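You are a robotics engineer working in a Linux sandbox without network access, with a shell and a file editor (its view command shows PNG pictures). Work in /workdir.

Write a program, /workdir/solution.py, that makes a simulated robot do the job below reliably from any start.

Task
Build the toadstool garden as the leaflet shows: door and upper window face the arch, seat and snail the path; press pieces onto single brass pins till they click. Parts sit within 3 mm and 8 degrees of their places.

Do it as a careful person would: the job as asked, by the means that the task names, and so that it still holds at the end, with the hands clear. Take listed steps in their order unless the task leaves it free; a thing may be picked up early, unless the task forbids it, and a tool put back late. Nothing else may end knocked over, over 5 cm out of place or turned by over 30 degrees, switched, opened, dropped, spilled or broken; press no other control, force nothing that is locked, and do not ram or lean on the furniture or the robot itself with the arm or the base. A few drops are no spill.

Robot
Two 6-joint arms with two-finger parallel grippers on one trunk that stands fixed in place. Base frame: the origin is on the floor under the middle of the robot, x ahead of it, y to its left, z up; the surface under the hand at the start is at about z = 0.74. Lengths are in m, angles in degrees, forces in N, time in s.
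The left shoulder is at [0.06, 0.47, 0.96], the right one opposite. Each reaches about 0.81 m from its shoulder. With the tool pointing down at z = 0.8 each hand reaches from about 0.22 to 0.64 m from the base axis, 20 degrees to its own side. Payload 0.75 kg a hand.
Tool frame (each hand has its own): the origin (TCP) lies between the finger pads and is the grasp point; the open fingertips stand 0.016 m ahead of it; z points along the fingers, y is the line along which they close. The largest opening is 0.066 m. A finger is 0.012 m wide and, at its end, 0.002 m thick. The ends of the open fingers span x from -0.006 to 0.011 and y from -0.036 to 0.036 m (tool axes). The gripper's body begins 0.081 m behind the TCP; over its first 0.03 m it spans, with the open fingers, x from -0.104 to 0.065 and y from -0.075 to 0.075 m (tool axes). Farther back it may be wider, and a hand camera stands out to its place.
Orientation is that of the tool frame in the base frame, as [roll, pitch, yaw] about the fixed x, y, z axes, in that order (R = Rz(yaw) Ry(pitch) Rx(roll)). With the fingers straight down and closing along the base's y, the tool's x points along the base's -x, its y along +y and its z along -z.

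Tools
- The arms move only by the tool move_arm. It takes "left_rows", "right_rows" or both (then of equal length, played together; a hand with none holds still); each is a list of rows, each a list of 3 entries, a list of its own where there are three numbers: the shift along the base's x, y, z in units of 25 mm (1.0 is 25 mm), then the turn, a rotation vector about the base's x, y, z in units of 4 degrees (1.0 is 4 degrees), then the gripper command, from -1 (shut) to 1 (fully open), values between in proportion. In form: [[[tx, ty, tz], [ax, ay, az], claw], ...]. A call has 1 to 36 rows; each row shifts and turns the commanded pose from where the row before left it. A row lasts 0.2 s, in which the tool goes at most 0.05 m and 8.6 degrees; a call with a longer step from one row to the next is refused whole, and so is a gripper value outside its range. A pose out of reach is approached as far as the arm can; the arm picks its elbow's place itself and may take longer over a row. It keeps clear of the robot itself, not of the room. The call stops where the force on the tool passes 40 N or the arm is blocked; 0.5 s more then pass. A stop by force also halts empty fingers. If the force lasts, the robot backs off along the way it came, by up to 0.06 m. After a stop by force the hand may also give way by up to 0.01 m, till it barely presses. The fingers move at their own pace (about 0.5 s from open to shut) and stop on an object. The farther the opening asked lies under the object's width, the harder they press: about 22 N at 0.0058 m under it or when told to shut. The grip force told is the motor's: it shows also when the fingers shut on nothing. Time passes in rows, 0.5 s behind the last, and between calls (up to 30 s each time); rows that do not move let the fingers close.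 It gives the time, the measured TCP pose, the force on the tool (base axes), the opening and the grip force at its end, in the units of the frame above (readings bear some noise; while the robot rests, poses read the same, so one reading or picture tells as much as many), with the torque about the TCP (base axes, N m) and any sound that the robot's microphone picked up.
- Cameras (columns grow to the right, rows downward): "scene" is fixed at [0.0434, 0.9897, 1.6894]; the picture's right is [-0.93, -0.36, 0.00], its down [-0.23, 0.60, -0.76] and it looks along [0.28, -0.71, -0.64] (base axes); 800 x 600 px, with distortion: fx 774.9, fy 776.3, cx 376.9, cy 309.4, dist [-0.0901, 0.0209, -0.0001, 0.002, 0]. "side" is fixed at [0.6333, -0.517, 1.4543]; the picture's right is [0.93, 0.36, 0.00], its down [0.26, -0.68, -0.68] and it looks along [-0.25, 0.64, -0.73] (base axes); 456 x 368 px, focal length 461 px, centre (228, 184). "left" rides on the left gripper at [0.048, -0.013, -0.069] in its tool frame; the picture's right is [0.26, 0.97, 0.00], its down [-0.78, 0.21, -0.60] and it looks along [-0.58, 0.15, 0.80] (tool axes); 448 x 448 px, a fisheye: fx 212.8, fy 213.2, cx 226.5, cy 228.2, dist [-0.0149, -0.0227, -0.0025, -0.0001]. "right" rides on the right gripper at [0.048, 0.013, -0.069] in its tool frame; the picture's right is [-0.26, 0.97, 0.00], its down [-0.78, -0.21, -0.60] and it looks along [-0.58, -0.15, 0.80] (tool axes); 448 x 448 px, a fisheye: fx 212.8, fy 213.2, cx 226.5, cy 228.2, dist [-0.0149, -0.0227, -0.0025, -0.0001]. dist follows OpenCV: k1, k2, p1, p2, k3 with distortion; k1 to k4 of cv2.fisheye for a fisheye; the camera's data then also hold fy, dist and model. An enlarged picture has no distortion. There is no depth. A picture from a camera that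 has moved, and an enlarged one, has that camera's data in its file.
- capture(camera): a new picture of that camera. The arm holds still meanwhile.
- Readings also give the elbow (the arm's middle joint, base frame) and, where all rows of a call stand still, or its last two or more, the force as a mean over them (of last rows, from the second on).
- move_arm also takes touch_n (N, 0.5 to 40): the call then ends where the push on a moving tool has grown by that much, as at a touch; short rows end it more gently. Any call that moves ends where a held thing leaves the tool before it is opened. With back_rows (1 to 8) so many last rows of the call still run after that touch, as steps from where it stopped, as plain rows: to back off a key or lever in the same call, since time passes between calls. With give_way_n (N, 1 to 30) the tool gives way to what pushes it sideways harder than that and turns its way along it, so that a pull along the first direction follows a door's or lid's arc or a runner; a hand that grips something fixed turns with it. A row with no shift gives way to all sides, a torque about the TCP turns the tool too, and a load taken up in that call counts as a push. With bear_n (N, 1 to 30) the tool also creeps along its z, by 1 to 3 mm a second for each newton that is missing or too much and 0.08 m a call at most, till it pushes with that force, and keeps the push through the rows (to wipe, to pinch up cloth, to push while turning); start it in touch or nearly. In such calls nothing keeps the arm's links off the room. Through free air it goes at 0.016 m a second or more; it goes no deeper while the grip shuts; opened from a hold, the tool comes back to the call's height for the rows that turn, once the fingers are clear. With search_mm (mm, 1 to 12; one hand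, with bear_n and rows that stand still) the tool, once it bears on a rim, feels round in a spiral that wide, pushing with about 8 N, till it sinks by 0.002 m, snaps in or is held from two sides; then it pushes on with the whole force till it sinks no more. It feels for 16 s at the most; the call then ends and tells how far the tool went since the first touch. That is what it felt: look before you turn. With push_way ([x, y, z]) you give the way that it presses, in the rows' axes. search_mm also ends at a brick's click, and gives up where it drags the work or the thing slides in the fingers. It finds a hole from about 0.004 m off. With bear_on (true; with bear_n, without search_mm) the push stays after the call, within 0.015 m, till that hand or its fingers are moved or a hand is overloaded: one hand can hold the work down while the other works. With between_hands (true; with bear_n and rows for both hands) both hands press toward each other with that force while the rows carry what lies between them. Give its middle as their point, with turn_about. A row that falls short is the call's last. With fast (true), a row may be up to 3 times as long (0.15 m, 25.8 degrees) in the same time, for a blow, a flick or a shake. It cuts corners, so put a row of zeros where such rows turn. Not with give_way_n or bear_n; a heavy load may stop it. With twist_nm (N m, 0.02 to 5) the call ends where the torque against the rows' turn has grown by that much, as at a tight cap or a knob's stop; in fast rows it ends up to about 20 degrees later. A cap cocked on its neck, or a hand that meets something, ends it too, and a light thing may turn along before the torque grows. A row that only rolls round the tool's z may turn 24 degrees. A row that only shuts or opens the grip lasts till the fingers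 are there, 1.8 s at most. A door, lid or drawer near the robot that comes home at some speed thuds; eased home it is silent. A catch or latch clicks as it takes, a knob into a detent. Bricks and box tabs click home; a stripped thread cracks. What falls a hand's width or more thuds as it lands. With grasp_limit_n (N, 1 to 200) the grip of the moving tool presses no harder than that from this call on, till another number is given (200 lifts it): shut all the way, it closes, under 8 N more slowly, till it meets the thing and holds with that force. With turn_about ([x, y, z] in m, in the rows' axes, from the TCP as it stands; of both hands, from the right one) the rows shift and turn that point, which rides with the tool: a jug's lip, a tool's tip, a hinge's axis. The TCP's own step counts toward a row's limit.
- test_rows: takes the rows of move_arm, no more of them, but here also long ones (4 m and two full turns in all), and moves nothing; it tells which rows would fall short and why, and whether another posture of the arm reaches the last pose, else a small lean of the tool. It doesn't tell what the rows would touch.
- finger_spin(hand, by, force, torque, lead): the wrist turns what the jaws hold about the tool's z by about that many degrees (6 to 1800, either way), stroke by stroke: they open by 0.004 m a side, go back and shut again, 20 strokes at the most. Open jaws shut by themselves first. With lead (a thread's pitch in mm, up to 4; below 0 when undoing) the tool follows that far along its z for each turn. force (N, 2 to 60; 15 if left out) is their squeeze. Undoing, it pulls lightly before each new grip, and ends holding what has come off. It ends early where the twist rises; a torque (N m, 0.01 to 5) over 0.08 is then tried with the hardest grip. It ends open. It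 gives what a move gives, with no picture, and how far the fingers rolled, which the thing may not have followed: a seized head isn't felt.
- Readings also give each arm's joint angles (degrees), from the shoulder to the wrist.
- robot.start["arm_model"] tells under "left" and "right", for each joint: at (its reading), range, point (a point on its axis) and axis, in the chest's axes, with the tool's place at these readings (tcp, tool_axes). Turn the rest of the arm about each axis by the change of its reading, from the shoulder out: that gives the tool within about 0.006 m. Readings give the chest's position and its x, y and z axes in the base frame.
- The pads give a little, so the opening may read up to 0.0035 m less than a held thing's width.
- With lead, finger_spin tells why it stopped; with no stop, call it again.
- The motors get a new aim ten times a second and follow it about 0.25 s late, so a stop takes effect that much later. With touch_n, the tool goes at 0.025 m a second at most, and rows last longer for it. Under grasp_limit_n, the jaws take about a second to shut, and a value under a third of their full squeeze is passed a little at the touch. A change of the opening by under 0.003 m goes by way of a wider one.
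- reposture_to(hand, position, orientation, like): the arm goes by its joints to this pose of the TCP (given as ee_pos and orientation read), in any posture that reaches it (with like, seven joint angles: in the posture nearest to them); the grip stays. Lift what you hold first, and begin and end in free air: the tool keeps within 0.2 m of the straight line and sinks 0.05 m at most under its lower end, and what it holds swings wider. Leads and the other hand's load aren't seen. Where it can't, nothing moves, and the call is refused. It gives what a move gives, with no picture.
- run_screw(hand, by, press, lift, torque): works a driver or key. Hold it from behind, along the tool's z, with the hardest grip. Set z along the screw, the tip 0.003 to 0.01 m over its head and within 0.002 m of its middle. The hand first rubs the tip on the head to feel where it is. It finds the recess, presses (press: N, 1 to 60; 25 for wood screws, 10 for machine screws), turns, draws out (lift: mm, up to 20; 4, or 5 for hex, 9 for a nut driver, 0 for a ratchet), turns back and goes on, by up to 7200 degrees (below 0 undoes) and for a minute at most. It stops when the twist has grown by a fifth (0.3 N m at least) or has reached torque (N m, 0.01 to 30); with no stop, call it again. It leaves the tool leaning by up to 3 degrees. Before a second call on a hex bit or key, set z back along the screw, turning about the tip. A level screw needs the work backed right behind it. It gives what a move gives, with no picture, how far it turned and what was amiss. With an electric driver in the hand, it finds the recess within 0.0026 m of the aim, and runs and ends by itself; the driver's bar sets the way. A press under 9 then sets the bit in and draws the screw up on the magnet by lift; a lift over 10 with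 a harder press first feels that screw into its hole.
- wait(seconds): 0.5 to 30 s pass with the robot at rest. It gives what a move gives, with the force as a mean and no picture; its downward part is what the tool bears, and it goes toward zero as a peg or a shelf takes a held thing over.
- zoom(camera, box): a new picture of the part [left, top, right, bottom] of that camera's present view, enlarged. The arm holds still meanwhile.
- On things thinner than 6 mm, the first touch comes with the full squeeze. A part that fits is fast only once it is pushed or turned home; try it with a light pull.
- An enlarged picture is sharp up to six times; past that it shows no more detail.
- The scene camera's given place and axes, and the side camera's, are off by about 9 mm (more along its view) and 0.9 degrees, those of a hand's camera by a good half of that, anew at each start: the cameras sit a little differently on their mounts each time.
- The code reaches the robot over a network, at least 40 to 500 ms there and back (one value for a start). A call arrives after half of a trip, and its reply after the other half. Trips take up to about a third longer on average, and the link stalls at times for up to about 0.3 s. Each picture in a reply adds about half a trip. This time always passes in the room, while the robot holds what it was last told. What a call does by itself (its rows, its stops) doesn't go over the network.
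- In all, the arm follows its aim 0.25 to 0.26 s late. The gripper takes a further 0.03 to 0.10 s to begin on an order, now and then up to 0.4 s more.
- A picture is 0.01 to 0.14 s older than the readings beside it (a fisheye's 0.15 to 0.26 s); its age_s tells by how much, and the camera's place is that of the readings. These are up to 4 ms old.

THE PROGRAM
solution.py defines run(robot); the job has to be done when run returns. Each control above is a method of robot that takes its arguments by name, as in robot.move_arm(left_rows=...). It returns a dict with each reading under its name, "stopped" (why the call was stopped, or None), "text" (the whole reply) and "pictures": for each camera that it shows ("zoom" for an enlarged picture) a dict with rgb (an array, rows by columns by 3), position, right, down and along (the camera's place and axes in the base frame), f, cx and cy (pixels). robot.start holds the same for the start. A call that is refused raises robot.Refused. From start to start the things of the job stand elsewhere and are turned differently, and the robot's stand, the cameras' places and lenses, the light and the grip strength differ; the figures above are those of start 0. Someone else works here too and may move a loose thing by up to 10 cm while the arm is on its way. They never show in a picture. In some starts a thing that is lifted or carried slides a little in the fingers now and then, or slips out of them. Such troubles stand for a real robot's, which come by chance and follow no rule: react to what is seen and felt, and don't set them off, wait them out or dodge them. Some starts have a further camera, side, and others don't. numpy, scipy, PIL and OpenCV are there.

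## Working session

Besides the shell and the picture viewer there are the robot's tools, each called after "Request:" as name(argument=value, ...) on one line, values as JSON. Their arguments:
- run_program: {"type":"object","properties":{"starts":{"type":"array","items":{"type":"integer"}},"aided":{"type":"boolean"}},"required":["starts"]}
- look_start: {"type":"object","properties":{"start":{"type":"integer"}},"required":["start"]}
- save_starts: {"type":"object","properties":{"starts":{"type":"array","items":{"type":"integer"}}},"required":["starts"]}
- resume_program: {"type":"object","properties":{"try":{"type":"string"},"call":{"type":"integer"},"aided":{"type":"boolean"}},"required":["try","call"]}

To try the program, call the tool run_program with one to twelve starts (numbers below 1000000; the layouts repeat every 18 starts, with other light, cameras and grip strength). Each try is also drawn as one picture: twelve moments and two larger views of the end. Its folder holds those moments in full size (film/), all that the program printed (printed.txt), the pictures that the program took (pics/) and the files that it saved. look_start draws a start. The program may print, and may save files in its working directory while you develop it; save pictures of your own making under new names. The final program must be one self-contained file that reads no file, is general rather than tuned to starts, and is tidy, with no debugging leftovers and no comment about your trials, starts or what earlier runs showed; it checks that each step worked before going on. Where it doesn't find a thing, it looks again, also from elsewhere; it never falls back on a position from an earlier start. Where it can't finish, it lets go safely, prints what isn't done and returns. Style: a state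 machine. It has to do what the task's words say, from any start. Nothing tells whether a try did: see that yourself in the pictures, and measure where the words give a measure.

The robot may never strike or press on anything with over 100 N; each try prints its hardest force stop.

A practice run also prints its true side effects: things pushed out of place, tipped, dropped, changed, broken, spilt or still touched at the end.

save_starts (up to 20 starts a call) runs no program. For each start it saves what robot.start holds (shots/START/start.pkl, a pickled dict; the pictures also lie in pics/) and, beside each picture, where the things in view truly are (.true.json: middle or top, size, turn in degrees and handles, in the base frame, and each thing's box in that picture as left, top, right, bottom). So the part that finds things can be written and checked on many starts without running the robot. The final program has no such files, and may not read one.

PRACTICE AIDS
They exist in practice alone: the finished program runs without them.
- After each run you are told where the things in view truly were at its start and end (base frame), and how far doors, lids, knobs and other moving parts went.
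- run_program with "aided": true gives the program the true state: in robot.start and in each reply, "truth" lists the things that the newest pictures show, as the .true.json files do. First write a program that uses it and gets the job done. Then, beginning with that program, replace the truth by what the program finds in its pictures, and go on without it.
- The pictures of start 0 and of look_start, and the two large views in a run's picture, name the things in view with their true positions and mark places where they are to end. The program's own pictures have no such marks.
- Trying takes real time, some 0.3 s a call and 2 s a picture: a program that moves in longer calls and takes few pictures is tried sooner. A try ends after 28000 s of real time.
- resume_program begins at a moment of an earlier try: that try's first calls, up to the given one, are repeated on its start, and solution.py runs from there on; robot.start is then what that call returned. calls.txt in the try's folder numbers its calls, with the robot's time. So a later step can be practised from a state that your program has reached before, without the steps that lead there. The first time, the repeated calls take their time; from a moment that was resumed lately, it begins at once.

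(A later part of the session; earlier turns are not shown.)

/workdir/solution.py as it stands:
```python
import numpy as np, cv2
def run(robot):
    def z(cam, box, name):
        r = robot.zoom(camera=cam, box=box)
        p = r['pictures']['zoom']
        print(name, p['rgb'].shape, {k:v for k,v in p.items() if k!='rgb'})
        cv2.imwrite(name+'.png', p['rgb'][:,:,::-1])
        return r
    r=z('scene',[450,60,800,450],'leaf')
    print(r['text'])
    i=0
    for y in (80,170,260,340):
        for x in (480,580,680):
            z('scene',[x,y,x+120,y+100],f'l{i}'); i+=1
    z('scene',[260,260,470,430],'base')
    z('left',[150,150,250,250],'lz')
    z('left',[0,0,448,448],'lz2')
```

Request:
run_program(starts=[4])

```text
start 4: the program ran to its end; ended at 7 s after 16 calls; force stops 0; side effects: none; picture: runs/002_start4/film.png
truly, at the start (base frame, m): garden base middle [0.476, 0.07, 0.753], turned 89.0 degrees; picket fence middle [0.632, -0.169, 0.755], turned 120.0 degrees; picket fence middle [0.547, -0.189, 0.755], turned -136.0 degrees; picket fence middle [0.631, 0.144, 0.755], turned 12.0 degrees; picket fence middle [0.371, -0.105, 0.755], turned -93.0 degrees; rose arch middle [0.503, -0.121, 0.768], turned -113.0 degrees; blue garden seat middle [0.405, -0.182, 0.755], turned 36.0 degrees; orange snail middle [0.657, -0.077, 0.756], turned 75.0 degrees; battery tea light middle [0.272, 0.097, 0.757], turned -102.0 degrees; lower cottage storey middle [0.406, 0.245, 0.763], turned -80.0 degrees; upper cottage storey middle [0.498, 0.301, 0.767], turned -131.0 degrees; red cottage roof middle [0.618, 0.28, 0.771], turned -73.0 degrees; stone well middle [0.434, -0.133, 0.75], turned -102.0 degrees; tiny yellow toadstool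 middle [0.352, 0.058, 0.758], turned -104.0 degrees; tiny purple toadstool middle [0.297, -0.146, 0.758], turned -131.0 degrees; tiny orange toadstool middle [0.3, 0.191, 0.758], turned -56.0 degrees
truly, at the end (base frame, m): garden base middle [0.476, 0.07, 0.753], turned 89.0 degrees; picket fence middle [0.632, -0.169, 0.755], turned 120.0 degrees; picket fence middle [0.547, -0.189, 0.755], turned -136.0 degrees; picket fence middle [0.631, 0.144, 0.755], turned 12.0 degrees; picket fence middle [0.371, -0.105, 0.755], turned -93.0 degrees; rose arch middle [0.503, -0.121, 0.768], turned -113.0 degrees; blue garden seat middle [0.405, -0.182, 0.755], turned 36.0 degrees; orange snail middle [0.657, -0.077, 0.756], turned 75.0 degrees; battery tea light middle [0.272, 0.097, 0.757], turned -102.0 degrees; lower cottage storey middle [0.406, 0.245, 0.763], turned -80.0 degrees; upper cottage storey middle [0.498, 0.301, 0.767], turned -131.0 degrees; red cottage roof middle [0.618, 0.28, 0.771], turned -73.0 degrees; stone well middle [0.434, -0.133, 0.75], turned -102.0 degrees; tiny yellow toadstool middle [0.352, 0.058, 0.758], turned -104.0 degrees; tiny purple toadstool middle [0.297, -0.146, 0.758], turned -131.0 degrees; tiny orange toadstool middle [0.3, 0.191, 0.758], turned -56.0 degrees
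 1.3985]), 'right': array([ 0.9203, -0.3913,  0.    ]), 'down': array([-0.2422, -0.5697, -0.7853]), 'along': array([ 0.3073,  0.7227, -0.6191]), 'f': 4520.9, 'cx': -1760.7, 'cy': 833.9, 'age_s': 0.089}
l6 (602, 800, 3) {'position': array([ 0.2046, -0.6459,  1.3985]), 'right': array([ 0.9203, -0.3913,  0.    ]), 'down': array([-0.2422, -0.5697, -0.7853]), 'along': array([ 0.3073,  0.7227, -0.6191]), 'f': 4636.2, 'cx': -580.3, 'cy': 297.0, 'age_s': 0.09}
l7 (602, 800, 3) {'position': array([ 0.2046, -0.6459,  1.3985]), 'right': array([ 0.9203, -0.3913,  0.    ]), 'down': array([-0.2422, -0.5697, -0.7853]), 'along': array([ 0.3073,  0.7227, -0.6191]), 'f': 4603.8, 'cx': -1178.7, 'cy': 297.0, 'age_s': 0.044}
l8 (602, 800, 3) {'position': array([ 0.2046, -0.6459,  1.3985]), 'right': array([ 0.9203, -0.3913,  0.    ]), 'down': array([-0.2422, -0.5697, -0.7853]), 'along': array([ 0.3073,  0.7227, -0.6191]), 'f': 4556.1, 'cx': -1774.4, 'cy': 297.0, 'age_s': 0.045}
l9 (602, 800, 3) {'position': array([ 0.2046, -0.6459,  1.3985]), 'right': array([ 0.9203, -0.3913,  0.    ]), 'down': array([-0.2422, -0.5697, -0.7853]), 'along': array([ 0.3073,  0.7227, -0.6191]), 'f': 4620.0, 'cx': -578.3, 'cy': -182.7, 'age_s': 0.102}
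l10 (602, 800, 3) {'position': array([ 0.2046, -0.6459,  1.3985]), 'right': array([ 0.9203, -0.3913,  0.    ]), 'down': array([-0.2422, -0.5697, -0.7853]), 'along': array([ 0.3073,  0.7227, -0.6191]), 'f': 4579.8, 'cx': -1172.9, 'cy': -181.6, 'age_s': 0.057}
l11 (602, 800, 3) {'position': array([ 0.2046, -0.6459,  1.3985]), 'right': array([ 0.9203, -0.3913,  0.    ]), 'down': array([-0.2422, -0.5697, -0.7853]), 'along': array([ 0.3073,  0.7227, -0.6191]), 'f': 4524.7, 'cx': -1762.3, 'cy': -180.5, 'age_s': 0.068}
base (602, 800, 3) {'position': array([ 0.2046, -0.6459,  1.3985]), 'right': array([ 0.9203, -0.3913,  0.    ]), 'down': array([-0.2422, -0.5697, -0.7853]), 'along': array([ 0.3073,  0.7227, -0.6191]), 'f': 2734.6, 'cx': 442.7, 'cy': 174.5, 'age_s': 0.068}
lz (448, 448, 3) {'position': array([0.2784, 0.1237, 1.1102]), 'right': array([-0.2528,  0.9673,  0.0222]), 'down': array([0.7855, 0.1917, 0.5884]), 'along': array([ 0.5649,  0.1662, -0.8082]), 'f': 872.4, 'cx': 346.4, 'cy': 353.7, 'age_s': 0.258}
lz2 (448, 448, 3) {'position': array([0.2784, 0.1237, 1.1102]), 'right': array([-0.2528,  0.9673,  0.0222]), 'down': array([0.7855, 0.1917, 0.5884]), 'along': array([ 0.5649,  0.1662, -0.8082]), 'f': 104.4, 'cx': 223.8, 'cy': 223.8, 'age_s': 0.239}
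```

```bash
cd /workdir; ls -R runs | head -80; cat runs/002_start4/calls.txt; head -c 2500 runs/002_start4/printed.txt
```

```text
runs:
002_start4

runs/002_start4:
base.png
calls.txt
film
film.png
l0.png
l1.png
l10.png
l11.png
l2.png
l3.png
l4.png
l5.png
l6.png
l7.png
l8.png
l9.png
leaf.png
lz.png
lz2.png
pics
printed.txt
solution.py

runs/002_start4/film:
00_0s.png
01_0s.png
02_0s.png
03_5s.png
04_5s.png
05_5s.png
06_5s.png
07_5s.png
08_5s.png
09_7s.png
10_7s.png
11_7s.png

runs/002_start4/pics:
000_left.json
000_left.png
000_right.json
000_right.png
000_scene.json
000_scene.png
000_side.json
000_side.png
001_zoom.json
001_zoom.png
002_zoom.json
002_zoom.png
003_zoom.json
003_zoom.png
004_zoom.json
004_zoom.png
005_zoom.json
005_zoom.png
006_zoom.json
006_zoom.png
007_zoom.json
007_zoom.png
008_zoom.json
008_zoom.png
009_zoom.json
009_zoom.png
010_zoom.json
010_zoom.png
011_zoom.json
011_zoom.png
012_zoom.json
012_zoom.png
013_zoom.json
013_zoom.png
015_zoom.json
015_zoom.png
016_zoom.json
016_zoom.png
1 0.2 s zoom
2 0.6 s zoom
3 1.0 s zoom
4 1.4 s zoom
5 1.8 s zoom
6 2.2 s zoom
7 2.6 s zoom
8 3.0 s zoom
9 3.4 s zoom
10 3.8 s zoom
11 4.2 s zoom
12 4.6 s zoom
13 5.0 s zoom
14 5.5 s zoom
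15 5.9 s zoom
16 6.3 s zoom
leaf (602, 800, 3) {'position': array([ 0.2046, -0.6459,  1.3985]), 'right': array([ 0.9203, -0.3913,  0.    ]), 'down': array([-0.2422, -0.5697, -0.7853]), 'along': array([ 0.3073,  0.7227, -0.6191]), 'f': 1161.4, 'cx': 136.6, 'cy': 385.4, 'age_s': 0.054}
1.50 times; it has an f, cx and cy of its own
l0 (602, 800, 3) {'position': array([ 0.2046, -0.6459,  1.3985]), 'right': array([ 0.9203, -0.3913,  0.    ]), 'down': array([-0.2422, -0.5697, -0.7853]), 'along': array([ 0.3073,  0.7227, -0.6191]), 'f': 4544.2, 'cx': -565.9, 'cy': 1361.4, 'age_s': 0.045}
l1 (602, 800, 3) {'position': array([ 0.2046, -0.6459,  1.3985]), 'right': array([ 0.9203, -0.3913,  0.    ]), 'down': array([-0.2422, -0.5697, -0.7853]), 'along': array([ 0.3073,  0.7227, -0.6191]), 'f': 4490.0, 'cx': -1147.7, 'cy': 1355.4, 'age_s': 0.076}
l2 (602, 800, 3) {'position': array([ 0.2046, -0.6459,  1.3985]), 'right': array([ 0.9203, -0.3913,  0.    ]), 'down': array([-0.2422, -0.5697, -0.7853]), 'along': array([ 0.3073,  0.7227, -0.6191]), 'f': 4429.6, 'cx': -1724.4, 'cy': 1350.9, 'age_s': 0.097}
l3 (602, 800, 3) {'position': array([ 0.2046, -0.6459,  1.3985]), 'right': array([ 0.9203, -0.3913,  0.    ]), 'down': array([-0.2422, -0.5697, -0.7853]), 'along': array([ 0.3073,  0.7227, -0.6191]), 'f': 4616.0, 'cx': -577.6, 'cy': 836.1, 'age_s': 0.107}
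l4 (602, 800, 3) {'position': array([ 0.2046, -0.6459,  1.3985]), 'right': array([ 0.9203, -0.3913,  0.    ]), 'down': array([-0.2422, -0.5697, -0.7853]), 'along': array([ 0.3073,  0.7227, -0.6191]), 'f': 4575.8, 'cx': -1171.8, 'cy': 835.1, 'age_s': 0.098}
l5 (602, 800, 3) {'position': array([ 0.2046, -0.6459,  1.3985]), 'right': array([ 0.9203, -0.3913,  0.    ]), 'down': array([-0.2422, -0.5697, -0.7853]), 'along': array([ 0.3073,  0.7227, -0.6191]), 'f': 4520.9, 'cx': -1760.7, 'cy': 833.9, 'age_s': 0.089}
l6 (602, 800, 3) {'position': array([ 0.2046, -0.6459,  1.3985]), 'right': array([ 0.9203, -0.3913,  0.    ]), 'down': array([-0.2422, -0.5697, -0.7853]), 'along': array([ 0.3073,  0.7227, -0.6191]), 'f': 4636.2, 'cx': -580.3, 'cy': 297.0, 'age_s': 0.09}
l7 (602, 800, 3) {'position': array([ 0.2046, -0.6459,  1.3985]), 'right': array([ 0.9203, -0.3913,  0.    ]), 'down': array([-0.2422, -0.5697, -0.7853]), 'along': array([ 0.3073,  0.7227, -0.6191]), 'f': 4603.8, 'cx': -1178.7, 'cy': 297.0, 'age_s': 0.044}
l8 (602, 800, 3) {'position': array([ 0.2046, -0.6459,  1.3985]), 'right': array([ 0.9203, -0.3913,  0.    ]), 'down': array([-0.2422, -0.5697
```

View /workdir/runs/002_start4/leaf.png

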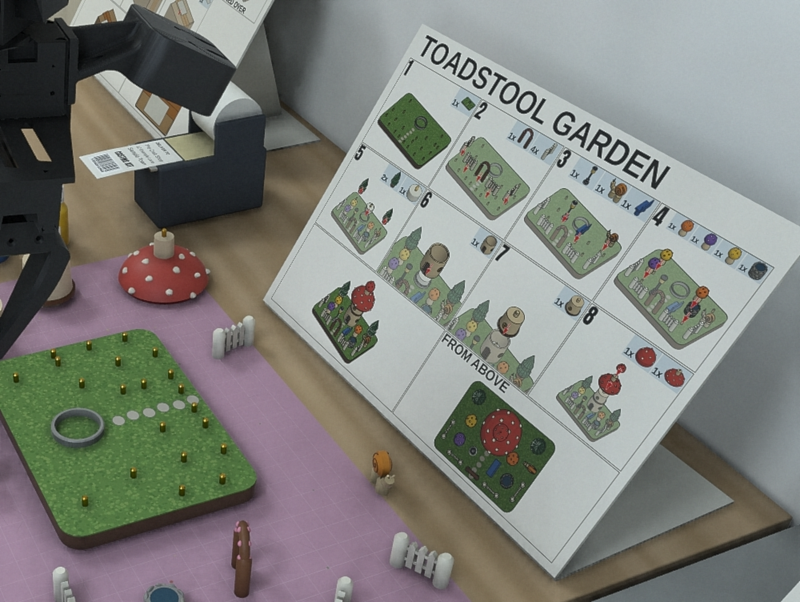

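View /workdir/runs/002_start4/base.png

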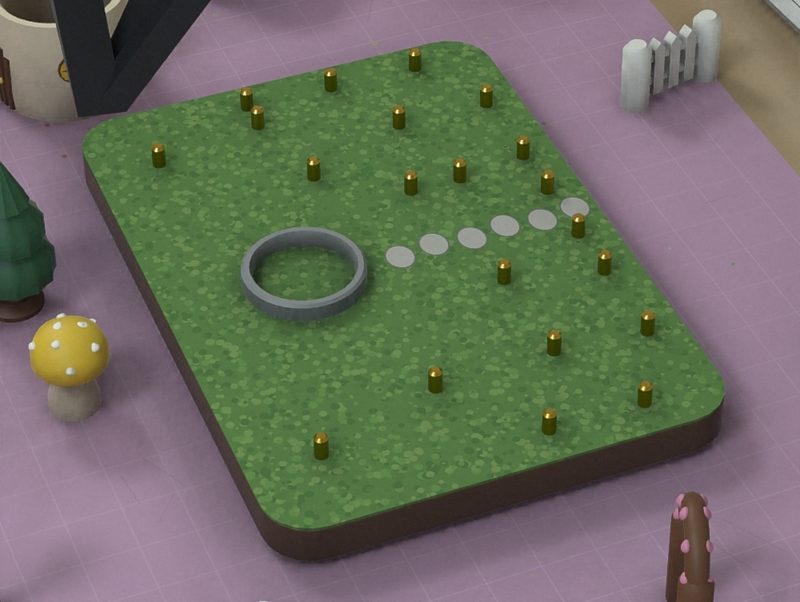

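```bash
cd /workdir; cat > dev/rect.py <<'E'
import cv2, numpy as np, json, glob
d='runs/002_start4/pics/'
c0=json.load(open(d+'001_zoom.json'))
corn=np.array([[421,25],[812,228],[555,577],[264,301]],float)
n=(corn-[c0['cx'],c0['cy']])/c0['f']
W,H=2400,1700
Hm=cv2.getPerspectiveTransform(np.float32([[0,0],[W,0],[W,H],[0,H]]),np.float32(n*1000))
out=np.zeros((H,W,3),np.uint8)
for i in range(1,14):
    c=json.load(open(d+f'{i:03d}_zoom.json')); im=cv2.imread(d+f'{i:03d}_zoom.png')
    K=np.array([[c['f']/1000,0,c['cx']],[0,c['f']/1000,c['cy']],[0,0,1]])
    M=K@Hm
    w=cv2.warpPerspective(im,M,(W,H),flags=cv2.WARP_INVERSE_MAP|cv2.INTER_CUBIC)
    m=cv2.warpPerspective(np.ones(im.shape[:2],np.uint8)*255,M,(W,H),flags=cv2.WARP_INVERSE_MAP)
    m=cv2.erode(m,np.ones((7,7)))>250
    out[m]=w[m]
cv2.imwrite('dev/leaf_full.png',out)
cv2.imwrite('dev/leaf_a.png',out[170:700,:1250]);cv2.imwrite('dev/leaf_b.png',out[170:700,1150:])
E
python dev/rect.py
```

```text
(no output)
```

View /workdir/dev/leaf_full.png

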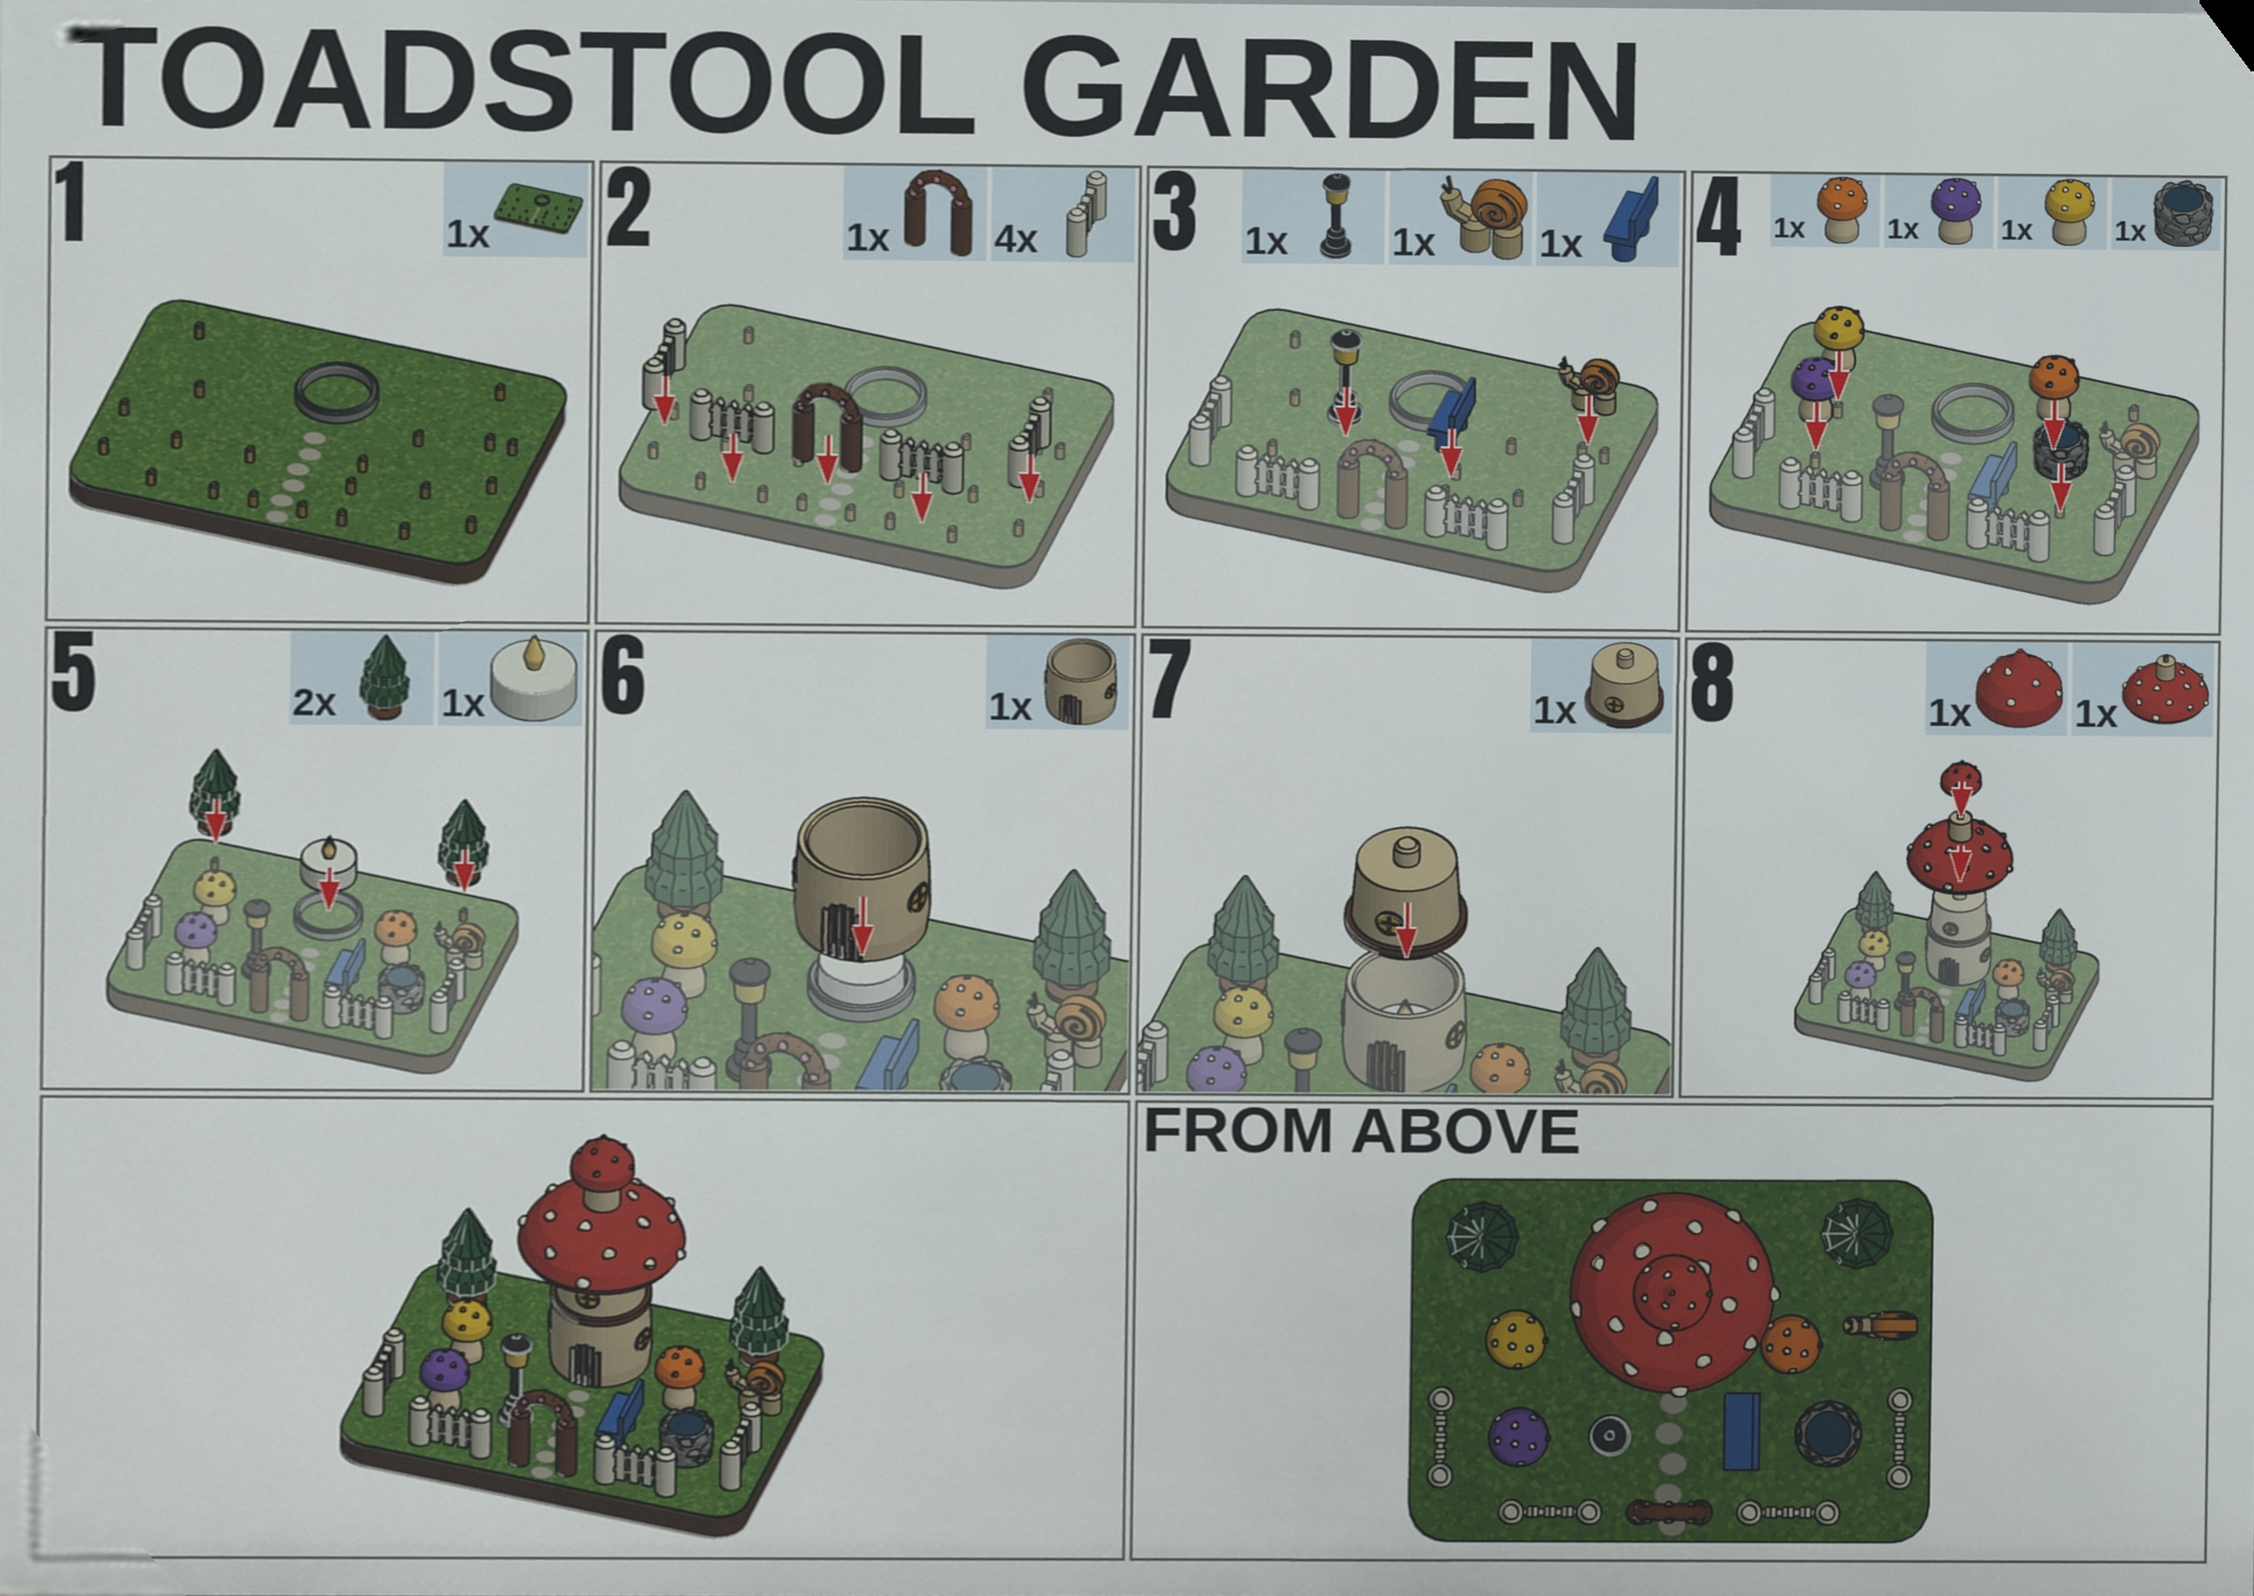

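```bash
cd /workdir
python - <<'E'
import cv2, numpy as np, pickle, json, glob
def proj(c,P):
    X=(np.array(P)-c['position'])@np.array([c['right'],c['down'],c['along']]).T
    x=X[...,0]/X[...,2]; y=X[...,1]/X[...,2]
    if c.get('model')=='radial':
        k1,k2,p1,p2,k3=c['dist']; r2=x*x+y*y; g=1+k1*r2+k2*r2*r2
        x,y=x*g+2*p1*x*y+p2*(r2+2*x*x), y*g+p1*(r2+2*y*y)+2*p2*x*y
    return np.stack([c['cx']+c['f']*x,c['cy']+c.get('fy',c['f'])*y],-1)
ims=[]
for s in range(18):
    d=pickle.load(open(f'shots/{s}/start.pkl','rb'))
    c=d['pictures']['scene']
    xs,ys=np.meshgrid(np.linspace(0.44,-0.44,528),np.linspace(0.8,0.2,360))
    b=[t for f in glob.glob(f'shots/{s}/pics/*.true.json') for t in json.load(open(f))['things'] if t['name']=='garden base'][0]
    uv=proj(c,np.stack([ys,xs,np.full_like(xs,0.75)],-1)).astype(np.float32)
    im=cv2.remap(c['rgb'][:,:,::-1],uv[...,0],uv[...,1],cv2.INTER_CUBIC)
    cv2.putText(im,str(s),(5,25),0,0.9,(0,255,255),2)
    ims.append(im)
cv2.imwrite('dev/tops.png',np.vstack([np.hstack(ims[6+i*3:6+i*3+3]) for i in range(4)]))
E
```

```text
(no output)
```

View /workdir/dev/tops.png

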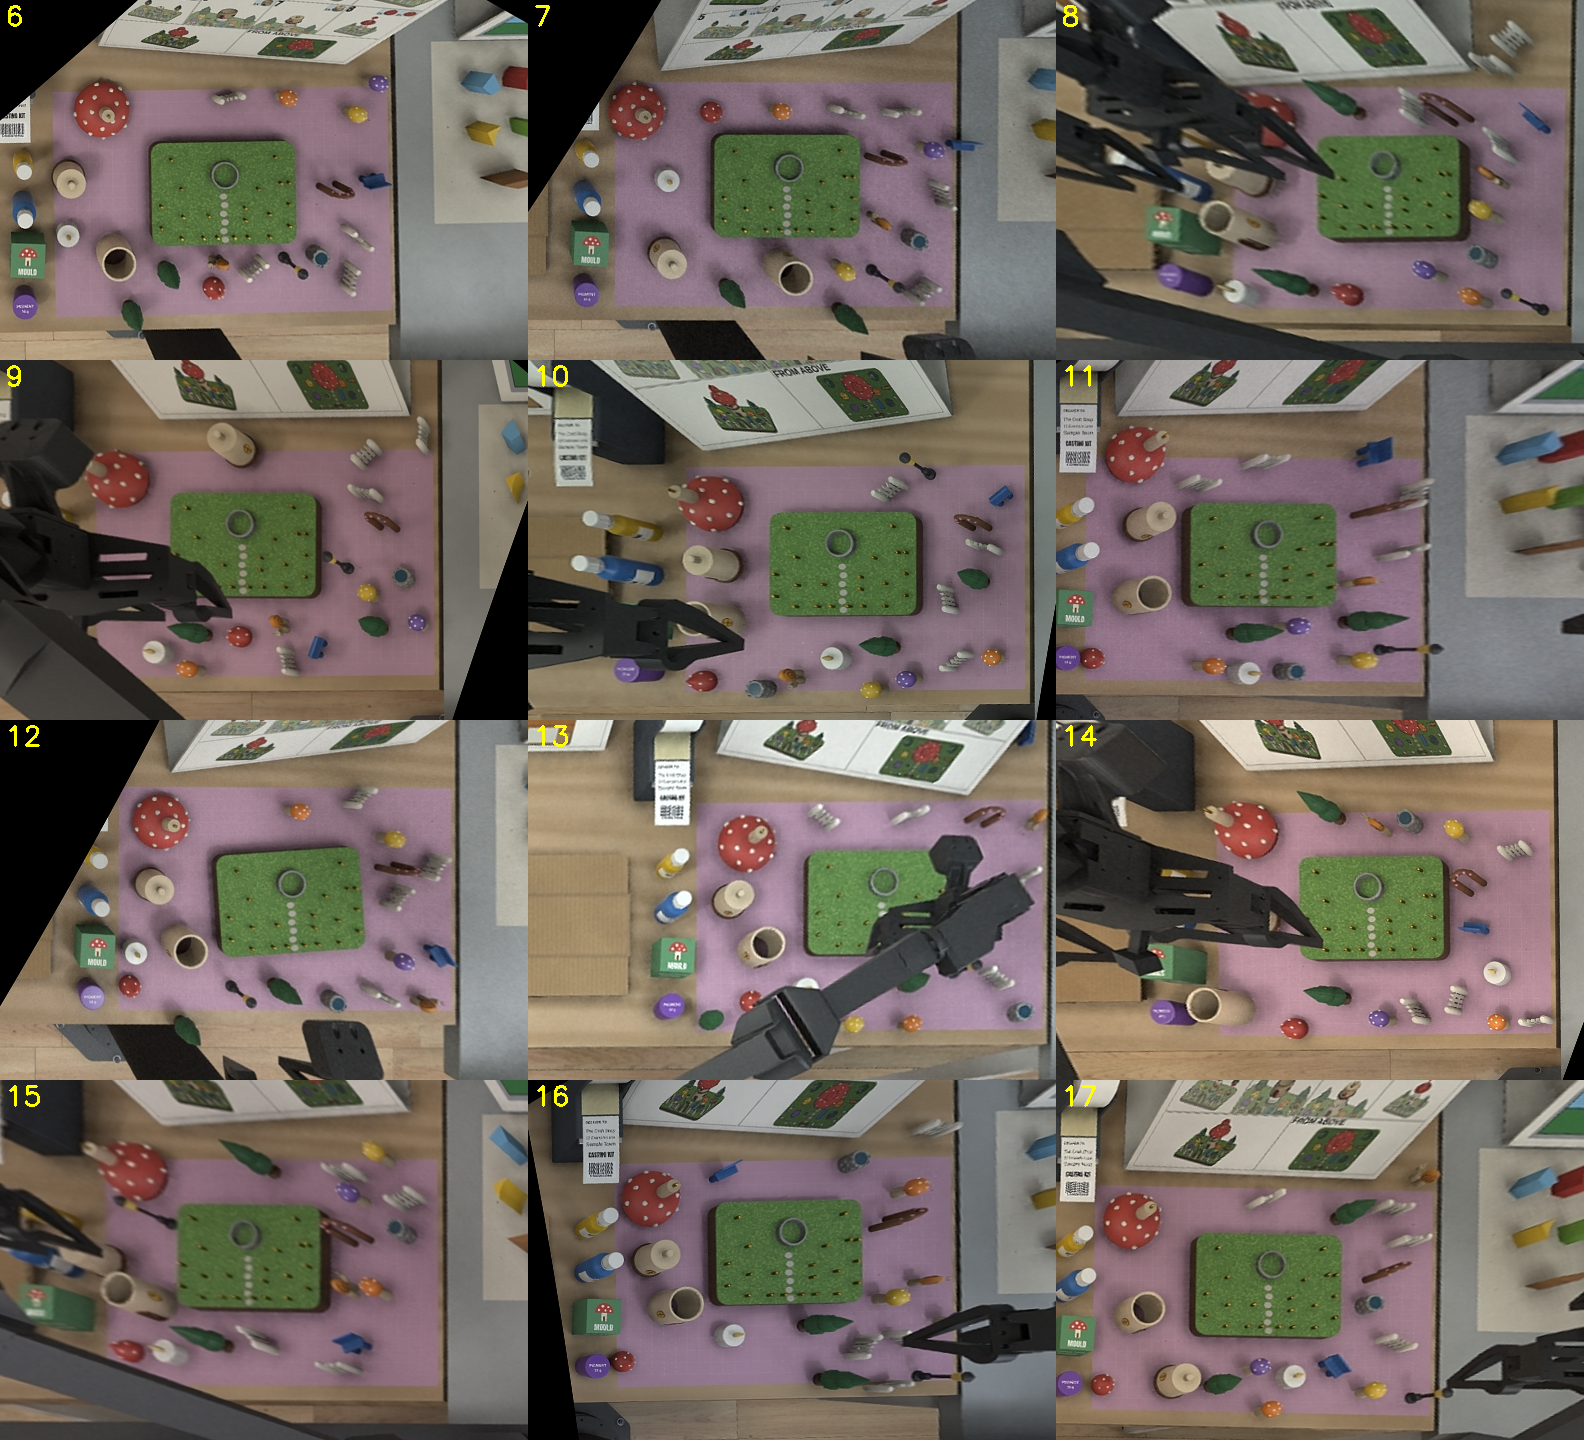

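```bash
cd /workdir; cat > dev/kin.py <<'E'
import numpy as np, cv2
from scipy.spatial.transform import Rotation as Rot
def rv(v): return cv2.Rodrigues(np.asarray(v,float).reshape(3,1))[0]
def logr(R): return Rot.from_matrix(R).as_rotvec()
def rpy(o): return Rot.from_euler('xyz',o,degrees=True).as_matrix()
def toolR(az,tilt=0,roll=0):
    # fingers lean towards az by tilt; camera trails
    R0=np.diag([-1.,1,-1])
    return rv([0,0,np.radians(az)])@rv([0,-np.radians(tilt),0])@R0@rv([0,0,np.radians(roll)])
class Arm:
    def __init__(s,robot,side):
        s.robot=robot; s.side=side; s.r=robot.start
        s.p=np.array(s.r[side+'_ee_pos']); s.R=rpy(s.r[side+'_orientation']); s.claw=1
    def meas(s): return np.array(s.r[s.side+'_ee_pos']), rpy(s.r[s.side+'_orientation'])
    def rows(s,p,R,step=0.03,ang=7,hold=0):
        d=np.array(p)-s.p; w=np.degrees(logr(R@s.R.T))
        n=int(max(1,np.ceil(np.linalg.norm(d)/step),np.ceil(np.linalg.norm(w)/ang)))
        s.p=np.array(p,float); s.R=R
        return [[list(map(float,d/n/0.025)),list(map(float,w/n/4)),s.claw]]*n+[[[0,0,0],[0,0,0],s.claw]]*hold
    def go(s,p,R=None,step=0.03,hold=0,**kw):
        rows=s.rows(p,s.R if R is None else R,step,hold=hold)
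        for i in range(0,len(rows),36):
            s.r=s.robot.move_arm(**{s.side+'_rows':rows[i:i+36]},**kw)
        return s.r
    def rep(s,tag=''):
        p,R=s.meas()
        print(tag,s.side,'t',s.r['clock'],'err',np.round((p-s.p)*1000,1),np.round(np.degrees(logr(R@s.R.T)),1),'F',s.r[s.side+'_ft_force'],s.r[s.side+'_joint angles'],s.r['stopped'])
E
cat dev/kin.py > solution.py; cat >> solution.py <<'E'
import os, time, sys
def run(robot):
    print(os.getcwd(), os.cpu_count(), sys.version, [a for a in dir(robot) if not a.startswith('_')])
    L=Arm(robot,'left'); Rr=Arm(robot,'right')
    t=time.time()
    r=Rr.go([0.25,-0.35,1.05]); Rr.rep(); print(time.time()-t, r['text'], list(r['pictures']))
    L.go([0.40,0.12,0.92],toolR(-40,15)); L.rep()
    L.go(L.p); L.rep('zero')
    L.go(L.p,hold=5); L.rep('zero')
    for d in ([1,0,0],[-1,0,0],[0,1,0],[0,0,-1],[0,0,1]):
        for k in range(8):
            L.go(L.p+np.array(d)*0.0015); L.rep(str(d))
    print(time.time()-t)
    r=robot.test_rows(left_rows=[[[12,0,0],[0,0,0],1]]); print(r)
    r=robot.wait(seconds=1); print(r)
    robot.capture(camera='left')
    robot.capture(camera='scene')
    print(time.time()-t)
E
```

```text
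(no output)
```

Request:
run_program(starts=[0])

```text
start 0: the program ran to its end; ended at 42 s after 48 calls; force stops 0; side effects: none; picture: runs/003_start0/film.png
truly, at the start (base frame, m): garden base middle [0.483, 0.11, 0.753], turned -89.0 degrees; picket fence middle [0.615, 0.215, 0.755], turned -56.0 degrees; picket fence middle [0.584, -0.132, 0.755], turned 158.0 degrees; picket fence middle [0.453, -0.077, 0.755], turned 178.0 degrees; picket fence middle [0.448, -0.121, 0.755], turned -8.0 degrees; rose arch middle [0.514, -0.063, 0.768], turned -60.0 degrees; blue garden seat middle [0.572, -0.052, 0.755], turned 84.0 degrees; orange snail middle [0.338, 0.153, 0.756], turned 91.0 degrees; battery tea light middle [0.309, 0.095, 0.757], turned -41.0 degrees; lower cottage storey middle [0.397, 0.291, 0.763], turned 96.0 degrees; upper cottage storey middle [0.486, 0.342, 0.767], turned -116.0 degrees; red cottage roof middle [0.608, 0.333, 0.771], turned 93.0 degrees; stone well middle [0.646, -0.138, 0.75], turned -21.0 degrees; tiny yellow toadstool middle [0.359, 0.001, 0.758], turned -83.0 degrees; tiny purple toadstool middle [0.3, -0.093, 0.758], turned -153.0 degrees; tiny orange toadstool middle [0.309, 0.033, 0.758], turned 163.0 degrees
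truly, at the end (base frame, m): garden base middle [0.483, 0.11, 0.753], turned -89.0 degrees; picket fence middle [0.615, 0.215, 0.755], turned -56.0 degrees; picket fence middle [0.584, -0.132, 0.755], turned 158.0 degrees; picket fence middle [0.453, -0.077, 0.755], turned 178.0 degrees; picket fence middle [0.448, -0.121, 0.755], turned -8.0 degrees; rose arch middle [0.514, -0.063, 0.768], turned -60.0 degrees; blue garden seat middle [0.572, -0.052, 0.755], turned 84.0 degrees; orange snail middle [0.338, 0.153, 0.756], turned 91.0 degrees; battery tea light middle [0.309, 0.095, 0.757], turned -41.0 degrees; lower cottage storey middle [0.397, 0.291, 0.763], turned 96.0 degrees; upper cottage storey middle [0.486, 0.342, 0.767], turned -116.0 degrees; red cottage roof middle [0.608, 0.333, 0.771], turned 93.0 degrees; stone well middle [0.646, -0.138, 0.75], turned -21.0 degrees; tiny yellow toadstool middle [0.359, 0.001, 0.758], turned -83.0 degrees; tiny purple toadstool middle [0.3, -0.093, 0.758], turned -153.0 degrees; tiny orange toadstool middle [0.309, 0.033, 0.758], turned 163.0 degrees
F [0.3, -0.7, -2.2] [45.1, 19.0, 0.0, 95.1, -0.7, 52.0, 5.5] None
[0, 0, 1] left t 38.2 err [-4.1  3.  -9. ] [0.4 1.6 0. ] F [-0.6, 0.1, -3.1] [45.1, 19.0, 0.0, 95.1, -0.7, 52.5, 5.5] None
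[0, 0, 1] left t 39.1 err [ -4.2   3.1 -10.1] [0.5 1.7 0. ] F [-0.8, -0.5, -4.5] [45.1, 19.0, 0.0, 95.0, -0.7, 52.7, 5.5] None
[0, 0, 1] left t 40.0 err [ -4.4   3.2 -11. ] [0.6 1.7 0. ] F [-0.1, 0.0, -4.0] [45.1, 19.0, 0.0, 94.9, -0.7, 52.9, 5.5] None
37.43551206588745
{'stopped': None, 'text': 'left hand would fall short: row 1 (row 1: the arm is stretched; short by 0.101 m and 0.0 degrees; no clear posture reaches the last pose from here)', 'left hand would fall short': 'row 1 (row 1: the arm is stretched; short by 0.101 m and 0.0 degrees; no clear posture reaches the last pose from here)', 'pictures': {}}
{'stopped': None, 'text': 'clock: 41.7\nleft_ee_pos: [0.396, 0.1352, 0.9094]\nleft_orientation: [-179.3, 13.4, 140.2]\nleft_ft_force: [0.7, -0.2, -3.7]\nleft_mean force: [0.43, -0.6, -3.85]\nleft_ft_torque: [-0.09, -0.07, 0.04]\nleft_opening: 0.0659\nleft_grip_force: 0.1\nleft_joint angles: [45.1, 18.9, 0.0, 94.8, -0.7, 52.9, 5.5]\nleft_elbow: [0.168, 0.3611, 1.2238]\nright_ee_pos: [0.2486, -0.3507, 1.0519]\nright_orientation: [-179.7, -0.8, -179.9]\nright_ft_force: [0.3, 1.6, 0.1]\nright_mean force: [0.74, 1.19, 0.14]\nright_ft_torque: [-0.04, -0.04, -0.03]\nright_opening: 0.0659\nright_grip_force: 0.0\nright_joint angles: [32.2, -25.2, 0.0, 116.2, 0.2, 89.9, 32.0]\nright_elbow: [-0.0032, -0.5088, 1.2572]\nchest position: [-0.0001, 0.0, 0.9599]\nchest axes: [[1.0, 0.0, 0.0], [0.0, 1.0, 0.0], [0.0, 0.0, 1.0]]', 'clock': 41.7, 'left_ee_pos': [0.396, 0.1352, 0.9094], 'left_orientation': [-179.3, 13.4, 140.2], 'left_ft_force': [0.7, -0.2, -3.7], 'left_mean force': [0.43, -0.6, -3.85], 'left_ft_torque': [-0.09, -0.07, 0.04], 'left_opening': 0.0659, 'left_grip_force': 0.1, 'left_joint angles': [45.1, 18.9, 0.0, 94.8, -0.7, 52.9, 5.5], 'left_elbow': [0.168, 0.3611, 1.2238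], 'right_ee_pos': [0.2486, -0.3507, 1.0519], 'right_orientation': [-179.7, -0.8, -179.9], 'right_ft_force': [0.3, 1.6, 0.1], 'right_mean force': [0.74, 1.19, 0.14], 'right_ft_torque': [-0.04, -0.04, -0.03], 'right_opening': 0.0659, 'right_grip_force': 0.0, 'right_joint angles': [32.2, -25.2, 0.0, 116.2, 0.2, 89.9, 32.0], 'right_elbow': [-0.0032, -0.5088, 1.2572], 'chest position': [-0.0001, 0.0, 0.9599], 'chest axes': [[1.0, 0.0, 0.0], [0.0, 1.0, 0.0], [0.0, 0.0, 1.0]], 'pictures': {}}
44.37435007095337
```

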